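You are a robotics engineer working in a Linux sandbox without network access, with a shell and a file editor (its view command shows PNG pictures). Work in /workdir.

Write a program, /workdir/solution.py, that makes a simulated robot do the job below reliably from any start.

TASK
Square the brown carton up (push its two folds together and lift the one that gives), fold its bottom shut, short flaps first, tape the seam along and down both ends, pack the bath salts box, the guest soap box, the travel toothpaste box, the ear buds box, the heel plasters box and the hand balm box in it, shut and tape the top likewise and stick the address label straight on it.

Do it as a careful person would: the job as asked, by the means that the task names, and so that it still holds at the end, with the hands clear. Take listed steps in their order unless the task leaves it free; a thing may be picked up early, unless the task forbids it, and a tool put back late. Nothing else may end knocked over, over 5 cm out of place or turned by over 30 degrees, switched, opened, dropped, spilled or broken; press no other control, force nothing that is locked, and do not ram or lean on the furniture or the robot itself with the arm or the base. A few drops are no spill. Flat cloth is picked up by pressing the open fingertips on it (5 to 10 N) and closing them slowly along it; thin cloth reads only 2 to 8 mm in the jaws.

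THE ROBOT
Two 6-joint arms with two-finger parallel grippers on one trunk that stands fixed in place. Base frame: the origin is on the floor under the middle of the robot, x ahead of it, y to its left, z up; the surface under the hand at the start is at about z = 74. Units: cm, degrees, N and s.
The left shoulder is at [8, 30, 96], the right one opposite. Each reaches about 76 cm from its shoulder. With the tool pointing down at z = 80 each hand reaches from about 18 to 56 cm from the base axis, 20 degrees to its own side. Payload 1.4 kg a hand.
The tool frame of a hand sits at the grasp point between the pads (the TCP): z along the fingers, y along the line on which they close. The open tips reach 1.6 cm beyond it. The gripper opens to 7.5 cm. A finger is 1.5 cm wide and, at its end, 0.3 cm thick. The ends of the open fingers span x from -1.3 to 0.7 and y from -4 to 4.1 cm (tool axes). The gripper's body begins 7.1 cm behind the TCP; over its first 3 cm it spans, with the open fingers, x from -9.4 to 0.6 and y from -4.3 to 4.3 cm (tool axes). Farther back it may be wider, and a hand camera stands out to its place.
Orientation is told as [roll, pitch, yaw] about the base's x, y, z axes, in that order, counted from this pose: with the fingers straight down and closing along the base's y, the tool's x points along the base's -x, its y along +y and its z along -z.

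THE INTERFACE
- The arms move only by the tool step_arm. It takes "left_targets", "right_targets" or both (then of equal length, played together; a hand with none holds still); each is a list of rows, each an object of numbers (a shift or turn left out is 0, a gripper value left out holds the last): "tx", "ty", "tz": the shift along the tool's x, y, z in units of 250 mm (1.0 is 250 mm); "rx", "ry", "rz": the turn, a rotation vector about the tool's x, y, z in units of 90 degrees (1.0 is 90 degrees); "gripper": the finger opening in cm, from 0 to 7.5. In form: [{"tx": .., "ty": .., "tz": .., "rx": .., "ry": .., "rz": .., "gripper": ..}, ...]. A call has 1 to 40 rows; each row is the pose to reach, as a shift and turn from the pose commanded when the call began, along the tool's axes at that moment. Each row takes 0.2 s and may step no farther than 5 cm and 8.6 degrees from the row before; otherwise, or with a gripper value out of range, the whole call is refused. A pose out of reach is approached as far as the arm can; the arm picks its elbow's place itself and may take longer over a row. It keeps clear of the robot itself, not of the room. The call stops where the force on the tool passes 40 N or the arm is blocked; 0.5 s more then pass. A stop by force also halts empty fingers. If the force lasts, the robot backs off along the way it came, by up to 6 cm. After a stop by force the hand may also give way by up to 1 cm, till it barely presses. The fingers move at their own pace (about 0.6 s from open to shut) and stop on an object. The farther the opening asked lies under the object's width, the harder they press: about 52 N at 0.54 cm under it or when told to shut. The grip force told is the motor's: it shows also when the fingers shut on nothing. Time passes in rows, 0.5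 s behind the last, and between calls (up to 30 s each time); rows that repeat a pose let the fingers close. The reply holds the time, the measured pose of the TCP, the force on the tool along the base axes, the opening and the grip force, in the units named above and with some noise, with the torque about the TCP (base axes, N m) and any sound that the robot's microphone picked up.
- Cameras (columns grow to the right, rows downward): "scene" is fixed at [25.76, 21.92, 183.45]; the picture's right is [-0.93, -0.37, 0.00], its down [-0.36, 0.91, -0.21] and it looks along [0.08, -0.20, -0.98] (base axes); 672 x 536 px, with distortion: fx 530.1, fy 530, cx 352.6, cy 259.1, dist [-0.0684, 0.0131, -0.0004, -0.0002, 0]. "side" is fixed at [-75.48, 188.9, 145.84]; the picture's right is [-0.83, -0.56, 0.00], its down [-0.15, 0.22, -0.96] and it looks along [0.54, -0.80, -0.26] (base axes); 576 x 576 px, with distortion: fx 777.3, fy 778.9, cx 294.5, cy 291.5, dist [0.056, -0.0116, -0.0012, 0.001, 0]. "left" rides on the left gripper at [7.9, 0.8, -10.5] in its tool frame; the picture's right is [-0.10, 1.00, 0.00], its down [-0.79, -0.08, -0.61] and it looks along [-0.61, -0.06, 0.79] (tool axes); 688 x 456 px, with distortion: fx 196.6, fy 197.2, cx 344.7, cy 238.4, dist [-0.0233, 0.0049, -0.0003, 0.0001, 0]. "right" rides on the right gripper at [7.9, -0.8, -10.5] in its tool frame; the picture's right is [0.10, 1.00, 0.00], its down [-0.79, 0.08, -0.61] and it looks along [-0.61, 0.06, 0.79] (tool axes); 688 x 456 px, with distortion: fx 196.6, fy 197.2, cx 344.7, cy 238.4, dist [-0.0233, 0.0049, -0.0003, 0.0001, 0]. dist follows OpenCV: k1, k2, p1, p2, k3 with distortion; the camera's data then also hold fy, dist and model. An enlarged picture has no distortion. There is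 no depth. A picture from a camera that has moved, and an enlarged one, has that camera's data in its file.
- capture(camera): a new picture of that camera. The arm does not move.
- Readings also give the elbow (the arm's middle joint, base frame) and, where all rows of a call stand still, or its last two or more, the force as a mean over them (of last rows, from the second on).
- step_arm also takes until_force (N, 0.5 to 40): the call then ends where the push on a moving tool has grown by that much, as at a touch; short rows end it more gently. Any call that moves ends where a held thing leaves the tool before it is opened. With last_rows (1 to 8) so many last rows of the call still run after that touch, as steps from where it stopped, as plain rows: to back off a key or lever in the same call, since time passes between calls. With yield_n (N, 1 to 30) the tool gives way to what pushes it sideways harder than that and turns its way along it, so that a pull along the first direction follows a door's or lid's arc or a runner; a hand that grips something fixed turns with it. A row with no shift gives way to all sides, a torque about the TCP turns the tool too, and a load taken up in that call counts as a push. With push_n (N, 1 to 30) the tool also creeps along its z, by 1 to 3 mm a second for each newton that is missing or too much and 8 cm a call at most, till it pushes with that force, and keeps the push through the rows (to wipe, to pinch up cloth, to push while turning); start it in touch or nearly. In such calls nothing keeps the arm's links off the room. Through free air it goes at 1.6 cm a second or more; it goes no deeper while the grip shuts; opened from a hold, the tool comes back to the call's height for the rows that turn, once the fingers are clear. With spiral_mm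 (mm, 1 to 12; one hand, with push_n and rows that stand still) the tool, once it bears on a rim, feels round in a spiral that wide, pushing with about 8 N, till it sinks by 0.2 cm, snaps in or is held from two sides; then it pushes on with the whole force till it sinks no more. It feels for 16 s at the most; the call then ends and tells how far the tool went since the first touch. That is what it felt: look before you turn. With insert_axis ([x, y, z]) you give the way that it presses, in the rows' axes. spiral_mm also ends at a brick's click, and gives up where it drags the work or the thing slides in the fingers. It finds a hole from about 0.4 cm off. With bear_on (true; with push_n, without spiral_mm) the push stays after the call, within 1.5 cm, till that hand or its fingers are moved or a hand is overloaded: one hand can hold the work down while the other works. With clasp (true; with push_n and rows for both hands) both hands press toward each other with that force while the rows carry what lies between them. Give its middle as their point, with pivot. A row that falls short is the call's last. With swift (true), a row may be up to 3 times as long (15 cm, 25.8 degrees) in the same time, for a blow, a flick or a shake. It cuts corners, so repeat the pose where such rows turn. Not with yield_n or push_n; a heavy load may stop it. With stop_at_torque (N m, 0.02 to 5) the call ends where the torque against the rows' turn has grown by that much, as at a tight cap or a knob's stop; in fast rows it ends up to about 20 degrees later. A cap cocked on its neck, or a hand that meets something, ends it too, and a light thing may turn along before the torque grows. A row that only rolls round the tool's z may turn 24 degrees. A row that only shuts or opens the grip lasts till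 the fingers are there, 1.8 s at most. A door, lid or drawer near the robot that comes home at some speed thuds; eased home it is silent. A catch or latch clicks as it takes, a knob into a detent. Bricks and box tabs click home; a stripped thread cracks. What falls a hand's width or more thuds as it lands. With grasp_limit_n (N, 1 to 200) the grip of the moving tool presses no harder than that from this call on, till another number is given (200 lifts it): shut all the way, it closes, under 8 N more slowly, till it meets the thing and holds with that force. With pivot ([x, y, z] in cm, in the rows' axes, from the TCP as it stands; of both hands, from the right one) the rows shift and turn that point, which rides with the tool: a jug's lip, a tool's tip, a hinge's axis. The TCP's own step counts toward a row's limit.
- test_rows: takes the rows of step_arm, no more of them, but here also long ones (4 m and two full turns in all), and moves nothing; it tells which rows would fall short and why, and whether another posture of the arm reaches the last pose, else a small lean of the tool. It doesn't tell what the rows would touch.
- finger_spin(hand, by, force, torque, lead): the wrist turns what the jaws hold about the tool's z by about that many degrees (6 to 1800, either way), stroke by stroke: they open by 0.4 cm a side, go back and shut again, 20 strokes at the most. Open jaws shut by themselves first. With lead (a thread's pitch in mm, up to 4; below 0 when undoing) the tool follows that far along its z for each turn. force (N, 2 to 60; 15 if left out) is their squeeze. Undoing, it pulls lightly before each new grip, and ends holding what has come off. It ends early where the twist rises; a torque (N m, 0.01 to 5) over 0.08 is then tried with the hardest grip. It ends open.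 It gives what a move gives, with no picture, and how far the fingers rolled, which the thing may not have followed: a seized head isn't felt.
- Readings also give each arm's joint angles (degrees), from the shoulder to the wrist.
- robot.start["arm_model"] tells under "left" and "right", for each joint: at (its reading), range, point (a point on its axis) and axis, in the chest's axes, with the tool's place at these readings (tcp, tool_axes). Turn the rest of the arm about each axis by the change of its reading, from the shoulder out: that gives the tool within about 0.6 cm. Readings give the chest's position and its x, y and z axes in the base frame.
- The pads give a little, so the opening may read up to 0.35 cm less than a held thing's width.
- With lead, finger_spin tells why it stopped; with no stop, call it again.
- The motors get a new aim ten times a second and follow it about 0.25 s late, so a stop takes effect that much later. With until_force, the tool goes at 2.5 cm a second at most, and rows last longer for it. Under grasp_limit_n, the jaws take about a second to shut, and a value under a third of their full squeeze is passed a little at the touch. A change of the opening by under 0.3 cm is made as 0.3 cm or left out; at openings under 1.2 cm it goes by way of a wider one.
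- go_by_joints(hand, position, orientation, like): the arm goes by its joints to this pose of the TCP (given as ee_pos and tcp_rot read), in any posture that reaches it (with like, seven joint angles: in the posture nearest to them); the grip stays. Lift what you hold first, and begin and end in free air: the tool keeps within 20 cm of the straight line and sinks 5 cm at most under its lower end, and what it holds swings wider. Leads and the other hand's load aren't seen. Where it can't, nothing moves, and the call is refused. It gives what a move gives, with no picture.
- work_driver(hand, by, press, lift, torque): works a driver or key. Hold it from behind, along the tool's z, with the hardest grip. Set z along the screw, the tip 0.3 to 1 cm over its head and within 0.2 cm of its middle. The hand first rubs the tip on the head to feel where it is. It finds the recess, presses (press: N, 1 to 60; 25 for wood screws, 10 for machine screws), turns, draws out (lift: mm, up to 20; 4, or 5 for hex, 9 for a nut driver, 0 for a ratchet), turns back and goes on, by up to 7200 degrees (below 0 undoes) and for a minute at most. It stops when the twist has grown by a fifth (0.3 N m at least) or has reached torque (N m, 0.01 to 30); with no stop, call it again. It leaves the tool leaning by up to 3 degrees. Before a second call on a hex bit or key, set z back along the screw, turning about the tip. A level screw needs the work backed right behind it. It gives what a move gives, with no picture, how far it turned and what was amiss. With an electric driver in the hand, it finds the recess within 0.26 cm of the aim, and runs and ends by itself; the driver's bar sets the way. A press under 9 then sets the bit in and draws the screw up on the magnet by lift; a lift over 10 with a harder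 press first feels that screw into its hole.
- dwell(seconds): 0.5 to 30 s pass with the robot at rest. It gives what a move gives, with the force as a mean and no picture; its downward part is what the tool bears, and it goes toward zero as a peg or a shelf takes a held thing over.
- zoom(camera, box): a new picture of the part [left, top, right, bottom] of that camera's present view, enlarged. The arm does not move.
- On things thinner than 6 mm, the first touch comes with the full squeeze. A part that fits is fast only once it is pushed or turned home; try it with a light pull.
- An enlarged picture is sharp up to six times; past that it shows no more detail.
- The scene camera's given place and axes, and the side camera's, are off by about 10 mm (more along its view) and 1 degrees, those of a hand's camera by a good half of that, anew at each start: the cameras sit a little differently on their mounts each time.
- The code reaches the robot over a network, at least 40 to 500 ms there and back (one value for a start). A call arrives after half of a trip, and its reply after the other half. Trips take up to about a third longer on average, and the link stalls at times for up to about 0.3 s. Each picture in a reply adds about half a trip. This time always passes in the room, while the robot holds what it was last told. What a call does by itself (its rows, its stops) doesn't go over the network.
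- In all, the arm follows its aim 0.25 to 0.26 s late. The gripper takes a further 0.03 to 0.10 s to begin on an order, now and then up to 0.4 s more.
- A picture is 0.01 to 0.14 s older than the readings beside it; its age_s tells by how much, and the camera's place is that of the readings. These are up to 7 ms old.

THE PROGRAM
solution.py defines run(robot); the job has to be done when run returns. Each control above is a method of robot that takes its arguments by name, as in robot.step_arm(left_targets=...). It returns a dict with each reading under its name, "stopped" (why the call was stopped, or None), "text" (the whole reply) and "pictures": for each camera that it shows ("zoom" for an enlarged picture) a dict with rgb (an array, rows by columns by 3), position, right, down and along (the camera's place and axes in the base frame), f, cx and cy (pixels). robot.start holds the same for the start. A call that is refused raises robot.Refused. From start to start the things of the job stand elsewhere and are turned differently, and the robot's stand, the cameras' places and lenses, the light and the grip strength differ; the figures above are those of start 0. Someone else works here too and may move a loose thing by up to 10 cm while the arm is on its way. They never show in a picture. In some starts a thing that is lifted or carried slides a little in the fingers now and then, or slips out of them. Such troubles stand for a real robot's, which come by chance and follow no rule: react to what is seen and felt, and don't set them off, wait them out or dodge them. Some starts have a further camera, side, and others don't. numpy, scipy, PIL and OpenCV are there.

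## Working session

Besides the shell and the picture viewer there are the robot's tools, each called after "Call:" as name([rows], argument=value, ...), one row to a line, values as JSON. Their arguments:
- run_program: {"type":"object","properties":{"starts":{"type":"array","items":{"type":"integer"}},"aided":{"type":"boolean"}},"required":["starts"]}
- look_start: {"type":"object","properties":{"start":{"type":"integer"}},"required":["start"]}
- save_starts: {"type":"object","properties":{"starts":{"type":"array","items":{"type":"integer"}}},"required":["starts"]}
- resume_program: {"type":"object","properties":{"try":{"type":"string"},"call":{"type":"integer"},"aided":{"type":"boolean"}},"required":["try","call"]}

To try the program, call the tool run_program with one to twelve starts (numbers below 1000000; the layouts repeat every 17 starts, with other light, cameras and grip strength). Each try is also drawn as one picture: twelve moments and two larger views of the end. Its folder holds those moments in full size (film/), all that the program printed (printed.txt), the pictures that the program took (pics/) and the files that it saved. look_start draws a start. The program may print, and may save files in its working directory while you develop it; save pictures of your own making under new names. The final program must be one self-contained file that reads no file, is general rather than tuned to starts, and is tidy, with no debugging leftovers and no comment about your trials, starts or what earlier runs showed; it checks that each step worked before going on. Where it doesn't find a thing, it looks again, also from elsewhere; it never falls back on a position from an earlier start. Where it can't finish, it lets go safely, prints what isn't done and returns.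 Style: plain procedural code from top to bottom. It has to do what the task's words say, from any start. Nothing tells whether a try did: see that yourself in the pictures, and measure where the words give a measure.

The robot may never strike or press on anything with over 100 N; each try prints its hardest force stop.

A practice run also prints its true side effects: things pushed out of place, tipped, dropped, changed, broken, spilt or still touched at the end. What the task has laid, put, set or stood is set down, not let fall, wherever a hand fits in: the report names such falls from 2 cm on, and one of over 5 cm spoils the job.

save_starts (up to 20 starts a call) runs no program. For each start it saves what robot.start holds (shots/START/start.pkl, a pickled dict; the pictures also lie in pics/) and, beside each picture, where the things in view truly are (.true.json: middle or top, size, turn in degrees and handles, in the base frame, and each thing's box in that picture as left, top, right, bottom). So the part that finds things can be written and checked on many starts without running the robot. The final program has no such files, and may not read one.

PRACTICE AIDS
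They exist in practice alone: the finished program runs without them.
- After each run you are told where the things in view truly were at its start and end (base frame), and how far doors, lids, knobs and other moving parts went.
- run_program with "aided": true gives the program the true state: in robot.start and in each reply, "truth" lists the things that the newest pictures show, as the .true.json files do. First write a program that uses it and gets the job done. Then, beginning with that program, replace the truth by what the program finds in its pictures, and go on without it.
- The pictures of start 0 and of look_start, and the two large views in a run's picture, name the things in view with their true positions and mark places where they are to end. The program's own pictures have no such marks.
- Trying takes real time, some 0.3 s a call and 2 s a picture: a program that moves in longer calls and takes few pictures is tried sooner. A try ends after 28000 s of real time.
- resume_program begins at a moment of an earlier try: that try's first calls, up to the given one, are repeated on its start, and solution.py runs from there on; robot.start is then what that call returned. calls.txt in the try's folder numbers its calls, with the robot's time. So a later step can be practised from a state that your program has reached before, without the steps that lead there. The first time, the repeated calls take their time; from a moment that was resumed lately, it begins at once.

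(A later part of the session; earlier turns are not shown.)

```bash
cd /workdir && ls && wc -l src/*.py && cat src/kin.py src/motion.py
```

```text
build.py
exp
old
pics
runs
shots
solution.py
src
start0
tmp
tools
  178 src/dev.py
  273 src/fold.py
  170 src/kin.py
  190 src/motion.py
  121 src/plan.py
  131 src/shapes.py
  130 src/tape.py
   79 src/turn.py
 1272 total
import itertools
import math

import cv2
import numpy as np
from scipy import ndimage
from scipy.optimize import least_squares
from scipy.spatial.transform import Rotation

# ---------------------------------------------------------------- geometry and the arms' kinematics
# A pose is a pair of place and axes. Most functions take one value or a whole array of them.

HANDS = ("left", "right")
SIDE = {"left": 1.0, "right": -1.0}
TABLE = 74.0
X, Y, Z = np.eye(3)
TOOL_DOWN = np.diag([-1.0, 1.0, -1.0])
WRIST_TO_TCP = np.array([4.4, 0.0, 16.635])
JOINT_LOW = np.array([-140.0, -88.0, 22.0, -88.0, -88.0, -118.0])
JOINT_HIGH = np.array([140.0, 118.0, 175.0, 88.0, 88.0, 118.0])
JOINT_STIFFNESS = np.array([80.0, 80.0, 80.0, 11.0, 11.0, 11.0])
JOINT_LAG = np.array([0.24, 0.55, 0.55, 0.5, 0.45, 0.4])


def vec(*parts):
    return np.stack(np.broadcast_arrays(*parts), -1).astype(float)


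def norm(v):
    return np.linalg.norm(v, axis=-1)


def unit(v):
    return v / norm(v)[..., None]


def apply(R, v):
    return (R @ v[..., None])[..., 0]


def transposed(R):
    return np.swapaxes(R, -1, -2)


def cos_sin(degrees):
    return np.cos(np.radians(degrees)), np.sin(np.radians(degrees))


def toward(heading):
    return vec(*cos_sin(heading), 0)


def heading_of(direction):
    return np.degrees(np.arctan2(direction[..., 1], direction[..., 0]))


def wrap(degrees, period=360.0):
    return (degrees + period / 2) % period - period / 2


def turn(axis, degrees):
    x, y, z = axis / math.sqrt(axis @ axis)
    K = np.array([[0, -z, y], [z, 0, -x], [-y, x, 0]])
    angle = np.radians(degrees)[..., None, None]
    return np.eye(3) + np.sin(angle) * K + (1 - np.cos(angle)) * (K @ K)


def rotvec(R):
    return Rotation.from_matrix(R).as_rotvec()


def from_rotvec(v):
    return Rotation.from_rotvec(v).as_matrix()


def angle_between(A, B):
    return np.degrees(np.arccos(np.clip(((A * B).sum((-1, -2)) - 1) / 2, -1, 1)))


def axes_of(x, y, z):
    return np.stack(np.broadcast_arrays(x, y, z), -1)


def compose(a, b):
    """Pose b, given in the frame of pose a."""
    return a[0] + apply(a[1], b[0]), a[1] @ b[1]


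def invert(a):
    return -apply(transposed(a[1]), a[0]), transposed(a[1])


def point_of(pose, point):
    return pose[0] + apply(pose[1], point)


def shifted(pose, by):
    return (pose[0] + by, *pose[1:])


def grid(*ranges):
    """One array for each range, which together hold all their combinations."""
    return [part.ravel().astype(float) for part in np.meshgrid(*ranges)]


def pick(pose, k):
    return tuple(part[k] for part in pose)


def rpy(roll, pitch, yaw):
    return turn(Z, yaw) @ turn(Y, pitch) @ turn(X, roll) @ TOOL_DOWN


def tool(along, closing):
    """Tool axes with the fingers along one direction and closing along the other."""
    z = unit(along)
    y = unit(closing - z * (z * closing).sum(-1, keepdims=True))
    return axes_of(np.cross(y, z), y, z)


def aim(heading, lean, roll=0.0):
    """Tool axes leaning from straight down toward a heading, rolled about the fingers."""
    return turn(Z, heading) @ turn(Y, -lean) @ TOOL_DOWN @ turn(Z, roll)


def arm_base(hand):
    return np.array([6.0, 30.0 * SIDE[hand], 96.0])


def arm_chain(hand, q):
    """Places of shoulder, elbow, bend of the forearm, wrist, wrist centre and TCP, and the tool's axes."""
    q = np.moveaxis(q, -1, 0)
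    A = turn(Z, q[0])
    fore, last = A @ turn(Y, q[1] + q[2] - 90), A @ turn(Y, q[1] + q[2] + q[3] - 180)
    shoulder = arm_base(hand) + A @ (2.0 * X)
    elbow = shoulder + A @ turn(Y, q[1]) @ (26.4 * Z)
    wrist = elbow + fore @ (24.5 * X + 6.0 * Z)
    centre = wrist - last @ (7.4 * Z)
    R = last @ turn(X, -q[4]) @ turn(Z, -q[5]) @ TOOL_DOWN
    return [shoulder, elbow, elbow + fore @ (6.0 * X + 6.0 * Z), wrist, centre, centre + R @ WRIST_TO_TCP], R


def forward(hand, q):
    points, R = arm_chain(hand, q)
    return points[-1], R


def inverse(hand, p, R):
    """Joint angles for a pose of the TCP; the stretched arm's where it is too far."""
    c = p - R @ WRIST_TO_TCP - arm_base(hand)
    heading = heading_of(c)
    M = turn(Z, -heading) @ R @ TOOL_DOWN
    pitch = np.arctan2(M[..., 0, 2], M[..., 2, 2])
    swing = np.arcsin(np.clip(M[..., 1, 2], -1, 1))
    roll = np.arctan2(-M[..., 1, 0], M[..., 1, 1])
    r = norm(c[..., :2]) - 2.0 + 7.4 * np.sin(pitch)
    h = c[..., 2] + 7.4 * np.cos(pitch)
    upper, fore = 26.4, math.hypot(24.5, 6.0)
    bend = np.arccos(np.clip((r * r + h * h - upper ** 2 - fore ** 2) / (2 * upper * fore), -1, 1))
    lift = np.arctan2(r, h) - np.arctan2(fore * np.sin(bend), upper + fore * np.cos(bend))
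    elbow = bend + math.atan2(6.0, 24.5)
    return np.degrees(vec(np.radians(heading), lift, elbow, pitch + math.pi - lift - elbow, swing, roll))


def jacobian(hand, q):
    """Rows for the six joints: the TCP's way (m) and turn for a radian of each."""
    (shoulder, elbow, _, wrist, centre, p), R = arm_chain(hand, q)
    A = turn(Z, q[0])
    axes = np.array([Z, A @ Y, A @ Y, A @ Y, -A @ turn(Y, q[1] + q[2] + q[3] - 180) @ X, R @ Z])
    return np.hstack([np.cross(axes, p - np.array([arm_base(hand), shoulder, elbow, wrist, centre, centre])) / 100, axes])


# ---------------------------------------------------------------- moving the arms

class State:
    """What the program knows: the robot, its last readings and what has been measured."""


S = State()


class Trouble(Exception):
    """A step did not work."""


def begin(robot):
    S.robot = robot
    S.now = robot.start
    S.flaw = {hand: np.zeros(18) for hand in HANDS}
    S.sent = {hand: read_pose(hand) for hand in HANDS}
    S.lead = {hand: np.zeros(6) for hand in HANDS}
    S.goal, S.load, S.carried, S.pose, S.blocks = {}, {}, {}, {}, {}


def other(hand):
    return HANDS[hand == "left"]


def read_pose(hand):
    return np.array(S.now[hand + "_ee_pos"], float), rpy(*S.now[hand + "_tcp_rot"])


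def pose_at(hand, q, flaw=None):
    """Where the tool truly is at these joint readings.

    A flaw holds six joint offsets, the camera mount's shift and turn, and the arm base's."""
    flaw = S.flaw[hand] if flaw is None else flaw
    p, R = forward(hand, q + flaw[:6])
    tilt = from_rotvec(np.radians(flaw[15:18]))
    return arm_base(hand) + flaw[12:15] + (p - arm_base(hand)) @ tilt.T, tilt @ R


def joints_at(hand, pose):
    """The joint readings that put the tool truly at this pose."""
    flaw = S.flaw[hand]
    tilt = from_rotvec(np.radians(flaw[15:18]))
    p = arm_base(hand) + (pose[0] - arm_base(hand) - flaw[12:15]) @ tilt
    return inverse(hand, p, tilt.T @ pose[1]) - flaw[:6]


def wrench(push, lever):
    return np.r_[push, np.cross(lever, push) / 100]


def placed(point, R, offset, push=np.zeros(3)):
    """The pose that puts a point riding with the tool at a place, where it exerts a force."""
    return point - R @ offset, R, wrench(push, R @ offset)


def pushing(pose, push):
    return pose[0], pose[1], wrench(push, np.zeros(3))


def joints_to_send(hand, pose):
    """The joint angles to ask for a true pose; its third part, if any, is a force and torque to exert there."""
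    q = joints_at(hand, pose)
    effort = pose[2] if len(pose) > 2 else np.zeros(6)
    if hand in S.load:
        weight, centre = S.load[hand]
        effort = effort + wrench(weight * Z, pose[1] @ centre)
    return q + np.degrees(jacobian(hand, q) @ effort / JOINT_STIFFNESS)


def joint_slack(q):
    """Degrees left before the nearest joint's end; below zero where a pose is out of reach."""
    return np.minimum(q - JOINT_LOW, JOINT_HIGH - q).min(-1)


def slack(hand, pose):
    return joint_slack(joints_at(hand, pose))


def where(hand):
    return pose_at(hand, inverse(hand, *read_pose(hand)))


def aimed(hand):
    return S.goal.get(hand) or pose_at(hand, inverse(hand, *S.sent[hand]))


def gap(hand):
    return S.now[hand + "_finger_gap"]


def force(hand):
    return np.array(S.now[hand + "_ft_force"], float)


def between(a, b, t):
    """The pose a fraction t of the way from pose a to pose b."""
    push = sum(share * pose[2] for share, pose in ((1 - t, a), (t, b)) if len(pose) > 2)
    return a[0] + t * (b[0] - a[0]), a[1] @ from_rotvec(t * rotvec(a[1].T @ b[1])), push + np.zeros(6)


def rows_between(pairs, step, swing):
    """How many rows it takes to get from the first to the second pose of all these pairs."""
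    count = max(max(norm(b[0] - a[0]) / step, angle_between(a[1], b[1]) / swing) for a, b in pairs)
    return max(1, math.ceil(count - 1e-6))


def as_row(origin, pose):
    shift = origin[1].T @ (pose[0] - origin[0]) / 25.0
    spin = rotvec(origin[1].T @ pose[1]) / (math.pi / 2)
    return dict(zip(("tx", "ty", "tz", "rx", "ry", "rz"), map(float, (*shift, *spin))))


def move(left=None, right=None, step=2.0, swing=6.0, grip=None, hold=0, **options):
    """Lead the hands through lists of true poses; true if nothing stopped them.

    Each joint's aim runs ahead by what its friction would hold it back."""
    paths = {hand: path for hand, path in (("left", left), ("right", right)) if path}
    if any(slack(hand, pose) < -4 for hand, path in paths.items() for pose in path):
        raise Trouble("a place is out of reach")
    last = {hand: aimed(hand) for hand in paths}
    joints = {hand: joints_to_send(hand, last[hand]) for hand in paths}
    rows = []
    for k in range(max(len(path) for path in paths.values())):
        goal = {hand: path[min(k, len(path) - 1)] for hand, path in paths.items()}
        count = rows_between([(forward(h, joints[h]), forward(h, joints_to_send(h, goal[h]))) for h in paths], step, swing)
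        for i in range(count):
            rows.append({})
            for hand in paths:
                q = joints_to_send(hand, between(last[hand], goal[hand], (i + 1) / count))
                S.lead[hand] = np.clip(S.lead[hand] + 2 * (q - joints[hand]), -JOINT_LAG, JOINT_LAG)
                joints[hand], rows[-1][hand] = q, forward(hand, q + S.lead[hand])
        last = goal
    S.goal.update(last)
    return play(rows + rows[-1:] * hold, grip, **options)


def play(rows, grip=None, **options):
    """Send rows of poses, as the motors read them, in as few calls as they allow."""
    hands, queue = list(rows[0]), []
    for before, row in zip([S.sent] + rows, rows):
        count = rows_between([(before[hand], row[hand]) for hand in hands], 4.8, 8.3)
        queue += [{hand: between(before[hand], row[hand], (i + 1) / count)[:2] for hand in hands} for i in range(count)]
    while queue:
        part = list(itertools.takewhile(lambda row: all(angle_between(S.sent[h][1], row[h][1]) < 150 for h in hands), queue[:40]))
        queue = queue[len(part):]
        call = {hand + "_targets": [as_row(S.sent[hand], row[hand]) for row in part] for hand in hands}
        for hand, opening in (grip or {}).items():
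            call[hand + "_targets"][0]["gripper"] = float(opening)
        S.now = S.robot.step_arm(**call, **options)
        if S.now["stopped"] or "as far as the arm can" in S.now["text"]:
            for hand in hands:
                way = [S.sent[hand]] + [row[hand] for row in part]
                S.sent[hand] = read_pose(hand) if "the measured one" in S.now["text"] else nearest_on(way, read_pose(hand))
                S.goal.pop(hand, None)
            return False
        S.sent.update(part[-1])
    return True


def nearest_on(path, pose):
    """The pose on a path that lies nearest to the given one."""
    options = [between(a, b, t)[:2] for a, b in zip(path, path[1:]) for t in np.linspace(0, 1, 11)]
    return min(options, key=lambda o: norm(o[0] - pose[0]) + 0.1 * angle_between(o[1], pose[1]))


def fingers(rows=4, **openings):
    options = {key: openings.pop(key) for key in list(openings) if key not in HANDS}
    return play([{hand: S.sent[hand] for hand in openings}] * rows, openings, **options)


def rest(seconds=0.5):
    S.now = S.robot.dwell(seconds=seconds)


def settle(tolerance=0.15, **goals):
    """Make up for what the soft joints fall short of these poses, in free air."""
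    for _ in range(3):
        paths = {}
        for hand, goal in goals.items():
            p, R = where(hand)
            if norm(goal[0] - p) > tolerance or angle_between(goal[1], R) > 6 * tolerance:
                sent = aimed(hand)
                paths[hand] = [(sent[0] + 0.7 * (goal[0] - p), from_rotvec(0.7 * rotvec(goal[1] @ R.T)) @ sent[1])]
        if not paths:
            return
        move(**paths)
```

```bash
cd /workdir && cat src/shapes.py src/plan.py src/dev.py
```

```text
# ---------------------------------------------------------------- shapes and clearance

# Balls (x, y, z, radius) in the tool frame that cover a finger, y from its inner face, and the rest of the hand.
FINGER = np.array([
    (0.25, 0.15, 1.3, 0.3), (-0.6, 0.15, 1.3, 0.3), (0.2, 0.3, 0.2, 0.4), (-0.7, 0.3, 0.2, 0.4), (-1.6, 0.3, 0.2, 0.4),
    (0.1, 0.5, -1.2, 0.5), (-1.3, 0.5, -1.2, 0.5), (-2.7, 0.5, -1.2, 0.5), (-0.1, 0.8, -2.7, 0.75),
    (-2.0, 0.8, -2.7, 0.75), (-3.8, 0.8, -2.7, 0.75), (-0.3, 1.2, -4.3, 1.0), (-2.6, 1.2, -4.3, 1.0),
    (-4.9, 1.2, -4.3, 1.0), (-0.4, 1.7, -6.2, 1.1), (-2.5, 1.7, -6.2, 1.1), (-4.6, 1.7, -6.2, 1.1),
    (-6.6, 1.7, -6.0, 1.1), (-8.6, 1.7, -6.5, 1.1)])
PALM = np.array(
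    [(x, y, -8.3, 1.3) for x in (-8.3, -5.7, -3.1, -0.5) for y in (-3.3, -1.1, 1.1, 3.3)]
    + [(-4.4, 0, -11.5, 3.0), (-4.4, 0, -14.5, 3.0), (-8.2, 0, -10.4, 1.8), (-4.4, 0, -18.0, 4.2)]
    + [(x, 0, -12.6, 0.8) for x in (-0.5, 1.0, 2.5, 4.0, 5.5, 7.0)] + [(8.5, 0, -12.1, 2.0)])
TIP = vec(-0.2, 0, 1.6)


def moved(balls, pose):
    centres = pose[0][..., None, :] + balls[:, :3] @ transposed(pose[1])
    return np.concatenate([centres, np.broadcast_to(balls[:, 3:], centres.shape[:-1] + (1,))], -1)


def hand_balls(opening, behind=9.0):
    """Balls of the hand in its own frame, with only those of the fingers that lie behind a given z."""
    finger = FINGER[FINGER[:, 2] < behind] + (0, opening / 2, 0, 0)
    return np.vstack([finger, finger * (1, -1, 1, 1), PALM])


def arm_balls(hand, q):
    (shoulder, elbow, bend, wrist, centre, _), _ = arm_chain(hand, q)
    links = ((0.8 * shoulder + 0.2 * elbow, elbow, 4, 4.5), (elbow, bend, 1, 6.0), (elbow, elbow, 1, 7.5), (bend, wrist, 5, 4.2), (wrist, centre, 2, 4.2))
    centres = np.stack([a + (b - a) * (k + 1) / n for a, b, n, _ in links for k in range(n)], -2)
    radii = np.array([[r] for _, _, n, r in links for _ in range(n)])
    return np.concatenate([centres, np.broadcast_to(radii, centres.shape[:-1] + (1,))], -1)


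def body_balls(hand, pose, local):
    """Balls of the whole arm, from those that ride with its tool."""
    return np.concatenate([moved(local, pose), arm_balls(hand, joints_at(hand, pose))], -2)


def block(centre, half, R=np.eye(3)):
    return np.asarray(centre, float), R, np.asarray(half, float)


def blocks_at(pose, blocks):
    return [(*compose(pose, one), one[2]) for one in blocks]


def clearance(balls, blocks):
    """The least distance between some balls and some blocks."""
    least = np.full(balls.shape[:-2], 99.0)
    points = balls[..., :3].reshape(-1, 3)
    low, high = points.min(0, initial=999), points.max(0, initial=-999)
    for centre, R, half in blocks:
        if (abs(centre - (low + high) / 2) < abs(R) @ half + (high - low) / 2 + 9).all():
            x, y, z = abs(R.T @ (points - centre).T) - half[:, None]
            outside = np.sqrt(np.maximum(x, 0) ** 2 + np.maximum(y, 0) ** 2 + np.maximum(z, 0) ** 2)
            distance = outside + np.minimum(np.maximum(x, np.maximum(y, z)), 0)
            least = np.minimum(least, (distance.reshape(balls.shape[:-1]) - balls[..., 3]).min(-1))
    return least


def apart(a, b):
    """The least distance between two sets of balls."""
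    p, q = a[..., :3], b[..., :3]
    squares = (p * p).sum(-1)[..., None] + (q * q).sum(-1)[..., None, :] - 2 * p @ transposed(q)
    return (np.sqrt(np.maximum(squares, 0)) - a[..., 3:] - b[..., None, :, 3]).min((-1, -2))


TABLE_TOP = block((70, 0, TABLE - 5), (55, 90, 5))
STAND = block((0, 0, 86.3), (18.5, 42.5, 3.2))
MAST = block((-2.5, 0, 125), (4, 4, 40))

# The carton's frame: x to its right wall, y to its front wall, z to its top. Its shear is 90 when square.
WALL = 0.35
LONG, WIDE, HIGH = 11.35, 7.85, 5.05
FLAP = 7.55
SHORT_FACES, LONG_FACES = ("left", "right"), ("back", "front")
ENDS = {"top": 1.0, "bottom": -1.0}


def wall_frame(face, shear=90.0):
    """A wall's middle and its outward normal in the carton's frame."""
    c, s = cos_sin(shear)
    sign = 1.0 if face in ("right", "front") else -1.0
    if face in SHORT_FACES:
        return sign * (LONG - WALL / 2) * X, sign * vec(s, c, 0)
    return sign * (WIDE - WALL / 2) * vec(-c, s, 0), sign * Y


def flap_frame(face, end, angle, shear=90.0):
    """A flap's pose in the carton's frame: x along its hinge, y to its free edge, z out of its outer face."""
    middle, out = wall_frame(face, shear)
    up = ENDS[end] * Z
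    c, s = cos_sin(vec(angle))
    edge, normal = c * up - s * out, c * out + s * up
    return middle + up * (HIGH - WALL * (face in SHORT_FACES)), axes_of(np.cross(edge, normal), edge, normal)


def flap_block(face, end, angle, shear=90.0):
    hinge, axes = flap_frame(face, end, angle, shear)
    return block(hinge + axes[:, 1] * FLAP / 2, (7.2 if face in SHORT_FACES else 10.7, FLAP / 2, WALL / 2), axes)


def carton_parts(flaps, shear=90.0):
    """Blocks of the walls and of each flap; flaps maps (face, end) to an angle from the wall's line."""
    parts = {"walls": []}
    for face in SHORT_FACES + LONG_FACES:
        middle, out = wall_frame(face, shear)
        half = (WIDE, HIGH - WALL, WALL / 2) if face in SHORT_FACES else (LONG, HIGH, WALL / 2)
        parts["walls"].append(block(middle, half, axes_of(np.cross(Z, out), Z, out)))
        for end in ENDS:
            parts[face, end] = [flap_block(face, end, flaps.get((face, end), 0.0), shear)]
    return parts


CARTON_PARTS = tuple(carton_parts({}))


def note_carton(pose, shear=90.0):
    S.pose["carton"], S.shear = pose[:2], shear
    for name, blocks in carton_parts(S.flaps, shear).items():
        S.blocks[name] = blocks_at(pose, blocks)


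def standing(x, y, heading, end):
    """The carton's pose when it stands with this end up: on its open top flaps, or on its shut bottom."""
    along, top = toward(heading), ENDS[end] * Z
    return vec(x, y, TABLE + HIGH + (WALL / 2 if end == "top" else FLAP)), axes_of(along, np.cross(top, along), top)


# ---------------------------------------------------------------- planning

PARK = {hand: (vec(15, 58 * SIDE[hand], 100), aim(70 * SIDE[hand], 30)) for hand in HANDS}
JOINT_SWEEP = np.array([1.0, 1.0, 0.8, 0.45, 0.35, 0.25])


def orientations():
    """Tool axes spread evenly over all that do not point upward."""
    rings = [(heading, lean) for lean in range(0, 85, 12)
             for heading in np.linspace(0, 360, 1 + int(30 * cos_sin(lean)[1]), endpoint=False)]
    return np.array([aim(heading, lean, heading + np.arange(0, 360, 15.0)) for heading, lean in rings]).reshape(-1, 3, 3)


ORIENTATIONS = orientations()


def room(*without):
    """The blocks of everything that stands about, but for the things named."""
    return [TABLE_TOP, STAND, MAST] + [one for name, blocks in S.blocks.items() if name not in without for one in blocks]


def riding(hand, opening=None):
    """The balls of a hand and of what it carries, in its own frame."""
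    return np.vstack([hand_balls(gap(hand) if opening is None else opening), S.carried.get(hand, np.zeros((0, 4)))])


def margin(hand, pose, local, blocks, neighbour=None):
    """How much room poses leave: to the joints' ends (a cm for six degrees), to blocks and to other balls."""
    result = np.array(slack(hand, pose) / 6)
    fine = result > 0
    if fine.any():
        balls = body_balls(hand, [np.broadcast_to(pose[0], fine.shape + (3,))[fine],
                                  np.broadcast_to(pose[1], fine.shape + (3, 3))[fine]], local)
        free = clearance(balls, blocks)
        if neighbour is not None:
            free = np.minimum(free, apart(balls, neighbour) - 1.0)
        result[fine] = np.minimum(result[fine], free)
    return np.where(fine, result, result - 5)


def smoothest(hand, stages):
    """From options (poses and their margins) for each stage of a move, the series that has room and turns least."""
    cost, last, trail = None, None, []
    for poses, margins in stages:
        own = np.maximum(2.0 - margins, 0) ** 2 + 20 * np.maximum(0.3 - margins, 0)
        kept = np.argsort(own)[:1500]
        q = joints_at(hand, pick(poses, kept))[:, 3:] / 30
        before = None
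        if last is None:
            cost = own[kept]
        else:
            way = (q * q).sum(1)[:, None] + (last * last).sum(1) - 2 * q @ last.T
            total = cost + way + way ** 2
            before = total.argmin(1)
            cost = total.min(1) + own[kept]
        trail.append((kept, before))
        last = q
    k, chosen = cost.argmin(), []
    for kept, before in reversed(trail):
        chosen.insert(0, kept[k])
        k = None if before is None else before[k]
    return [pick(poses, k) for (poses, _), k in zip(stages, chosen)], min(m[k] for (_, m), k in zip(stages, chosen))


def route(a, b, clear):
    """Joint angles that lead from a to b through free air."""
    def passable(p, q):
        return clear(np.linspace(p, q, 2 + int(abs((q - p) * JOINT_SWEEP).sum() / 2.5))[1:]).all()

    def link(tree, q):
        ranked = sorted(tree, key=lambda path: abs(np.diff(path + [q], axis=0) * JOINT_SWEEP).sum())
        return next((path + [q] for path in ranked[:6] if passable(path[-1], q)), None)

    if passable(a, b):
        return [b]
    rng = np.random.default_rng(0)
    trees = [[[a]], [[b]]]
    for spread in (5, 8, 12, 16, 20, 25, 25, 25):
        samples = a + (b - a) * rng.uniform(-0.1, 1.1, (80, 1)) + rng.normal(0, spread, (80, 6)) / np.sqrt(JOINT_SWEEP)
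        samples = np.clip(samples, JOINT_LOW + 4, JOINT_HIGH - 4)
        for q in samples[clear(samples)]:
            links = [link(tree, q) for tree in trees]
            if all(links):
                return links[0][1:] + links[1][-2::-1]
            for tree, path in zip(trees, links):
                tree += [path] if path else []
    raise Trouble("the arm finds no free way")


def go(hand, pose, without=(), wanted=2.0):
    """Go to a pose by the joints, keeping clear of the room and of the other arm."""
    if slack(hand, pose) < -2:
        raise Trouble("a place is out of reach")
    blocks, local = room(*without), riding(hand)
    neighbour = body_balls(other(hand), where(other(hand)), riding(other(hand)))
    ends = np.array([joints_at(hand, aimed(hand)), joints_at(hand, pose)])

    def distance(q):
        balls = body_balls(hand, pose_at(hand, q), local)
        return np.minimum(clearance(balls, blocks), apart(balls, neighbour) - 1.0)

    def clear(q):
        near_ends = at_ends + 0.15 * abs((q[:, None] - ends) * JOINT_SWEEP).sum(-1)
        return distance(q) >= np.minimum(wanted, near_ends.min(1))

    at_ends = distance(ends) - 0.3
    corners = [ends[0]] + route(*ends, clear)
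    path = [pose_at(hand, q) for a, b in zip(corners, corners[1:]) for q in np.linspace(a, b, 2 + int(abs(b - a).max() / 4))[1:]]
    if not move(**{hand: path[:-1] + [pose]}, step=4.0, swing=7.5):
        raise Trouble("the arm met something on its way")


def park(*hands):
    for hand in hands:
        go(hand, PARK[hand])


def lift(by, *hands, step=2.0):
    return move(**{hand: [shifted(aimed(hand)[:2], by)] for hand in hands}, step=step)


# ---------------------------------------------------------------- DEV harness
import pickle, os, traceback, time
from PIL import Image
np.set_printoptions(precision=2, suppress=True, linewidth=200, legacy="1.25")
cs = cos_sin


class Counter:
    def __init__(self, robot, n=0):
        self._r = robot; self.n = n; self.start = robot.start; self.Refused = robot.Refused
        self.truth = {}
        self._t(robot.start)

    def _t(self, r):
        if r.get("truth"):
            self.truth = {k: t for k, t in self.truth.items() if "now" not in t}
        for t in r.get("truth") or []:
            self.truth[t["name"]] = t

    def __getattr__(self, name):
        f = getattr(self._r, name)
        def call(**k):
            try:
                r = f(**k)
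            finally:
                self.n += 1
            self._t(r)
            for key in r:
                if "sound" in key or "heard" in key: print(f"  [call {self.n} {key}: {r[key]}]")
            if r.get("stopped"):
                print(f"  [call {self.n} {name}: {r['stopped'][:110]}]")
            for l in r.get("text", "").split("\n"):
                if name != "test_rows" and any(w in l for w in ("short", "clear of", "reach")): print(f"  [call {self.n} text: {l[:250]}]")
            return r
        return call


def checkpoint(name):
    d = {k: v for k, v in S.__dict__.items() if k != "robot"}
    d["now"] = {k: v for k, v in S.now.items() if k != "pictures"}
    pickle.dump((S.robot.n, d), open(f"ck_{name}.pkl", "wb"))
    print(f"== checkpoint {name} at call {S.robot.n} t={S.now['clock']}")


def dev_begin(robot, resume=None):
    if resume:
        n, d = pickle.loads(resume)
        S.__dict__.update(d)
        S.robot = Counter(robot, n)
        for k in ('carried', 'pose', 'blocks', 'flaps'): S.__dict__.setdefault(k, {})
        S.__dict__.setdefault('lead', {h: np.zeros(6) for h in HANDS})
        S.load = {h: l for h, l in S.__dict__.get('load', {}).items() if l[0]}
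    else:
        begin(Counter(robot)); S.flaps = {}


def show(tag="", hands=HANDS):
    for h in hands:
        p, R = where(h); a = aimed(h)
        print(f"{S.robot.n} {tag} {h[0]} tip={(p + R @ TIP).round(1)} lag={(a[0] - p).round(1)} F={force(h).round(0)} gap={gap(h)}".replace("  ", " "))


def project_dev(pic, P):
    A = np.array([pic["right"], pic["down"], pic["along"]])
    c = (np.atleast_2d(P) - pic["position"]) @ A.T
    x = c[:, :2] / c[:, 2:]
    if "dist" in pic:
        r2 = (x ** 2).sum(1, keepdims=True)
        x = x * (1 + pic["dist"][0] * r2 + pic["dist"][1] * r2 ** 2)
    return x * pic["f"] + [pic["cx"], pic["cy"]]


def snap(name, centre=None, size=40, cams=("scene", "side")):
    """Save enlarged pictures round a point."""
    ims = []
    for cam in cams:
        if cam in ("left", "right"):
            ims.append(S.robot.capture(camera=cam)["pictures"][cam]["rgb"]); continue
        if cam not in S.cams:
            continue
        c = S.cams[cam]
        u = project_dev(c, centre)[0]
        w = size / np.linalg.norm(np.array(centre) - c["position"]) * c["f"] / 2
        H, W = c["shape"]
        u = np.clip(u, [w, w * 0.8], [W - w, H - w * 0.8])
        box = [int(max(0, u[0] - w)), int(max(0, u[1] - w * 0.8)), int(min(W, u[0] + w)), int(min(H, u[1] + w * 0.8))]
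        ims.append(S.robot.zoom(camera=cam, box=box)["pictures"]["zoom"]["rgb"])
    ims = [cv2.resize(i, (int(i.shape[1] * 480 / i.shape[0]), 480), interpolation=cv2.INTER_AREA) for i in ims]
    Image.fromarray(np.hstack(ims)).save(f"s_{name}.png")


def dev_cams(robot):
    S.cams = {k: dict({a: b for a, b in p.items() if a != "rgb"}, shape=p["rgb"].shape[:2]) for k, p in robot.start["pictures"].items() if k in ("scene", "side")}


def close_up(name, hand, point, size):
    """Enlarged hand camera picture round a point."""
    c = S.robot.capture(camera=hand)["pictures"][hand]
    u = project_dev(c, point)[0]
    w = size / np.linalg.norm(np.array(point) - c["position"]) * c["f"] / 2
    H, W = c["rgb"].shape[:2]
    box = [int(max(0, u[0] - w)), int(max(0, u[1] - w * 0.75)), int(min(W, u[0] + w)), int(min(H, u[1] + w * 0.75))]
    try:
        z = S.robot.zoom(camera=hand, box=box)["pictures"]["zoom"]
    except Exception as e:
        print("zoom failed", box, e); z = c
    Image.fromarray(z["rgb"]).save(f"s_{name}.png")
    return z


def theta():
    T = S.robot.truth
    for k, t in T.items():
        if k.endswith("left wall") or k.endswith("right wall"): return t["now"]
        if k.endswith("back wall"): return round(180 - t["now"], 1)


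DEV_FLAW = {5: {'left': [-0.37, 0.13, 0.82, -1.18, -1.64, -0.31, 1.19, -0.23, -1.32, -0.06, -0.0, 0.06, 0.01, -0.23, 0.19, 0.16, -0.29, -0.09], 'right': [-0.0, -0.76, 1.48, -2.72, 0.21, -0.03, -0.72, 0.24, -0.02, 0.11, -0.7, -0.03, -0.35, 0.16, 0.3, -0.46, -0.4, -0.0]}, 3: {'left': [-0.04, 1.27, -0.53, -0.17, -0.16, 4.14, -0.69, 0.56, 1.04, -0.71, -0.46, 0.21, -0.27, -0.14, 0.3, -0.04, -0.35, -0.01], 'right': [0.4, -0.1, 1.24, -0.88, 0.87, 7.08, -1.11, 0.29, 1.06, 0.18, -0.32, 0.37, 0.14, -0.72, 0.14, -0.07, -0.9, 0.1]}, 9: {'left': [-0.42, -0.06, 0.19, -1.52, -2.53, -2.87, -0.1, -0.01, -0.28, 0.16, 0.13, -0.23, -0.69, -0.29, -0.0, 0.26, -0.51, -0.1], 'right': [0.34, 0.07, 0.73, -1.53, 1.29, -1.33, 1.68, 0.33, -1.1, -0.52, 0.34, -0.24, -0.14, 0.26, 0.32, -0.21, -0.09, 0.08]}}


def dev_flaw(n):
    S.flaw = {h: np.array(DEV_FLAW[n][h]) for h in HANDS}


def fl(tag=''):
    c = S.robot.truth.get('brown carton', {})
    print(S.robot.n, tag, " ".join("".join(w[0] for w in k.split()[2:]) + f"={t['now']:.0f}" for k, t in sorted(S.robot.truth.items()) if 'now' in t and abs(t['now']) > 0.7), c.get('centre'), c.get('yaw'), c.get('tilt'))


def true_carton(refresh=True, tag=None):
    if refresh:
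        S.robot.truth = {}
        for c in list(S.cams) + (list(HANDS) if refresh == 2 else []): S.robot.capture(camera=c)
    T = S.robot.truth; A = []; B = []; th = theta() or S.shear
    if 'brown carton' in T: A.append(wall_frame('front', th)[0]); B.append(T['brown carton']['centre'])
    for w in SHORT_FACES + LONG_FACES:
        if f'brown carton {w} wall' in T: A.append(wall_frame(w, th)[0]); B.append(T[f'brown carton {w} wall']['centre'])
        for e in ENDS:
            t = T.get(f'brown carton {w} {e} flap')
            if t: A.append(flap_frame(w, e, 0, th)[0]); B.append(t['pivot']); S.flaps[w, e] = t['now']
    if 'brown carton inside' in T: A.append(vec(0, 0, -4.5)); B.append(T['brown carton inside']['top'])
    A = np.array(A); B = np.array(B)
    if len(A) < 3 or np.linalg.svd(A - A.mean(0))[1][1] < 2:
        print('few truth points', len(A))
        if len(A) and 'carton' in S.pose:
            R = S.pose['carton'][1]; note_carton((B.mean(0) - R @ A.mean(0), R), th)
        return S.pose.get('carton')
    R = Rotation.align_vectors(B - B.mean(0), A - A.mean(0))[0].as_matrix()
    O = B.mean(0) - R @ A.mean(0)
    note_carton((O, R), th)
    if tag is not None:
        print(f"{S.robot.n} C {tag} O={O.round(1)} hd={heading_of(R[:, 0]):.0f} e3={R[:,2].round(2)} th={th:.0f} err={abs(A @ R.T + O - B).max():.1f} " +
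              " ".join(k[0][0] + k[1][0] + f"={a:.0f}" for k, a in sorted(S.flaps.items()) if abs(a) > 0.7))
    return O, R


def true_things():
    for name, t in S.robot.truth.items():
        if name.endswith(' box'):
            S.pose[name] = np.array(t['centre']), turn(Z, t['yaw']); S.blocks[name] = blocks_at(S.pose[name], [block((0, 0, 0), np.array(t['size']) / 2)])
        if name == 'address label':
            S.pose['label'] = np.array(t['centre']), turn(Z, t['yaw']); S.blocks['feeder'] = blocks_at(S.pose['label'], [block((0, 1.5, -3.75), (7, 8, 3.9))])


def desc(hand, P):
    z = P[1][:, 2]
    return f"(hd {heading_of(z):.0f} lean {np.degrees(np.arccos(-z[2])):.0f} q {joints_at(hand, P)[3:].round(0)})"


def gt(tag=''):
    """roller place in seam coordinates, by the readings and by the truth"""
    t = seam_direction(); o = roller_spot(None, 0, 0); B = np.array([t, np.cross(Z, t), Z])
    G = compose(where('right'), invert(GUN_GRIPS['reversed']))
    beta = np.degrees(np.arctan2(-G[1][:, 0] @ t, -G[1][2, 0]))
    g = S.robot.truth.get('red tape gun'); c = S.robot.truth.get('brown carton', {})
    print(S.robot.n, tag, 'roller', (B @ (point_of(G, ROLLER) - o)).round(1), f'b={beta:.0f}', 'C', c.get('centre'), c.get('yaw'))
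```

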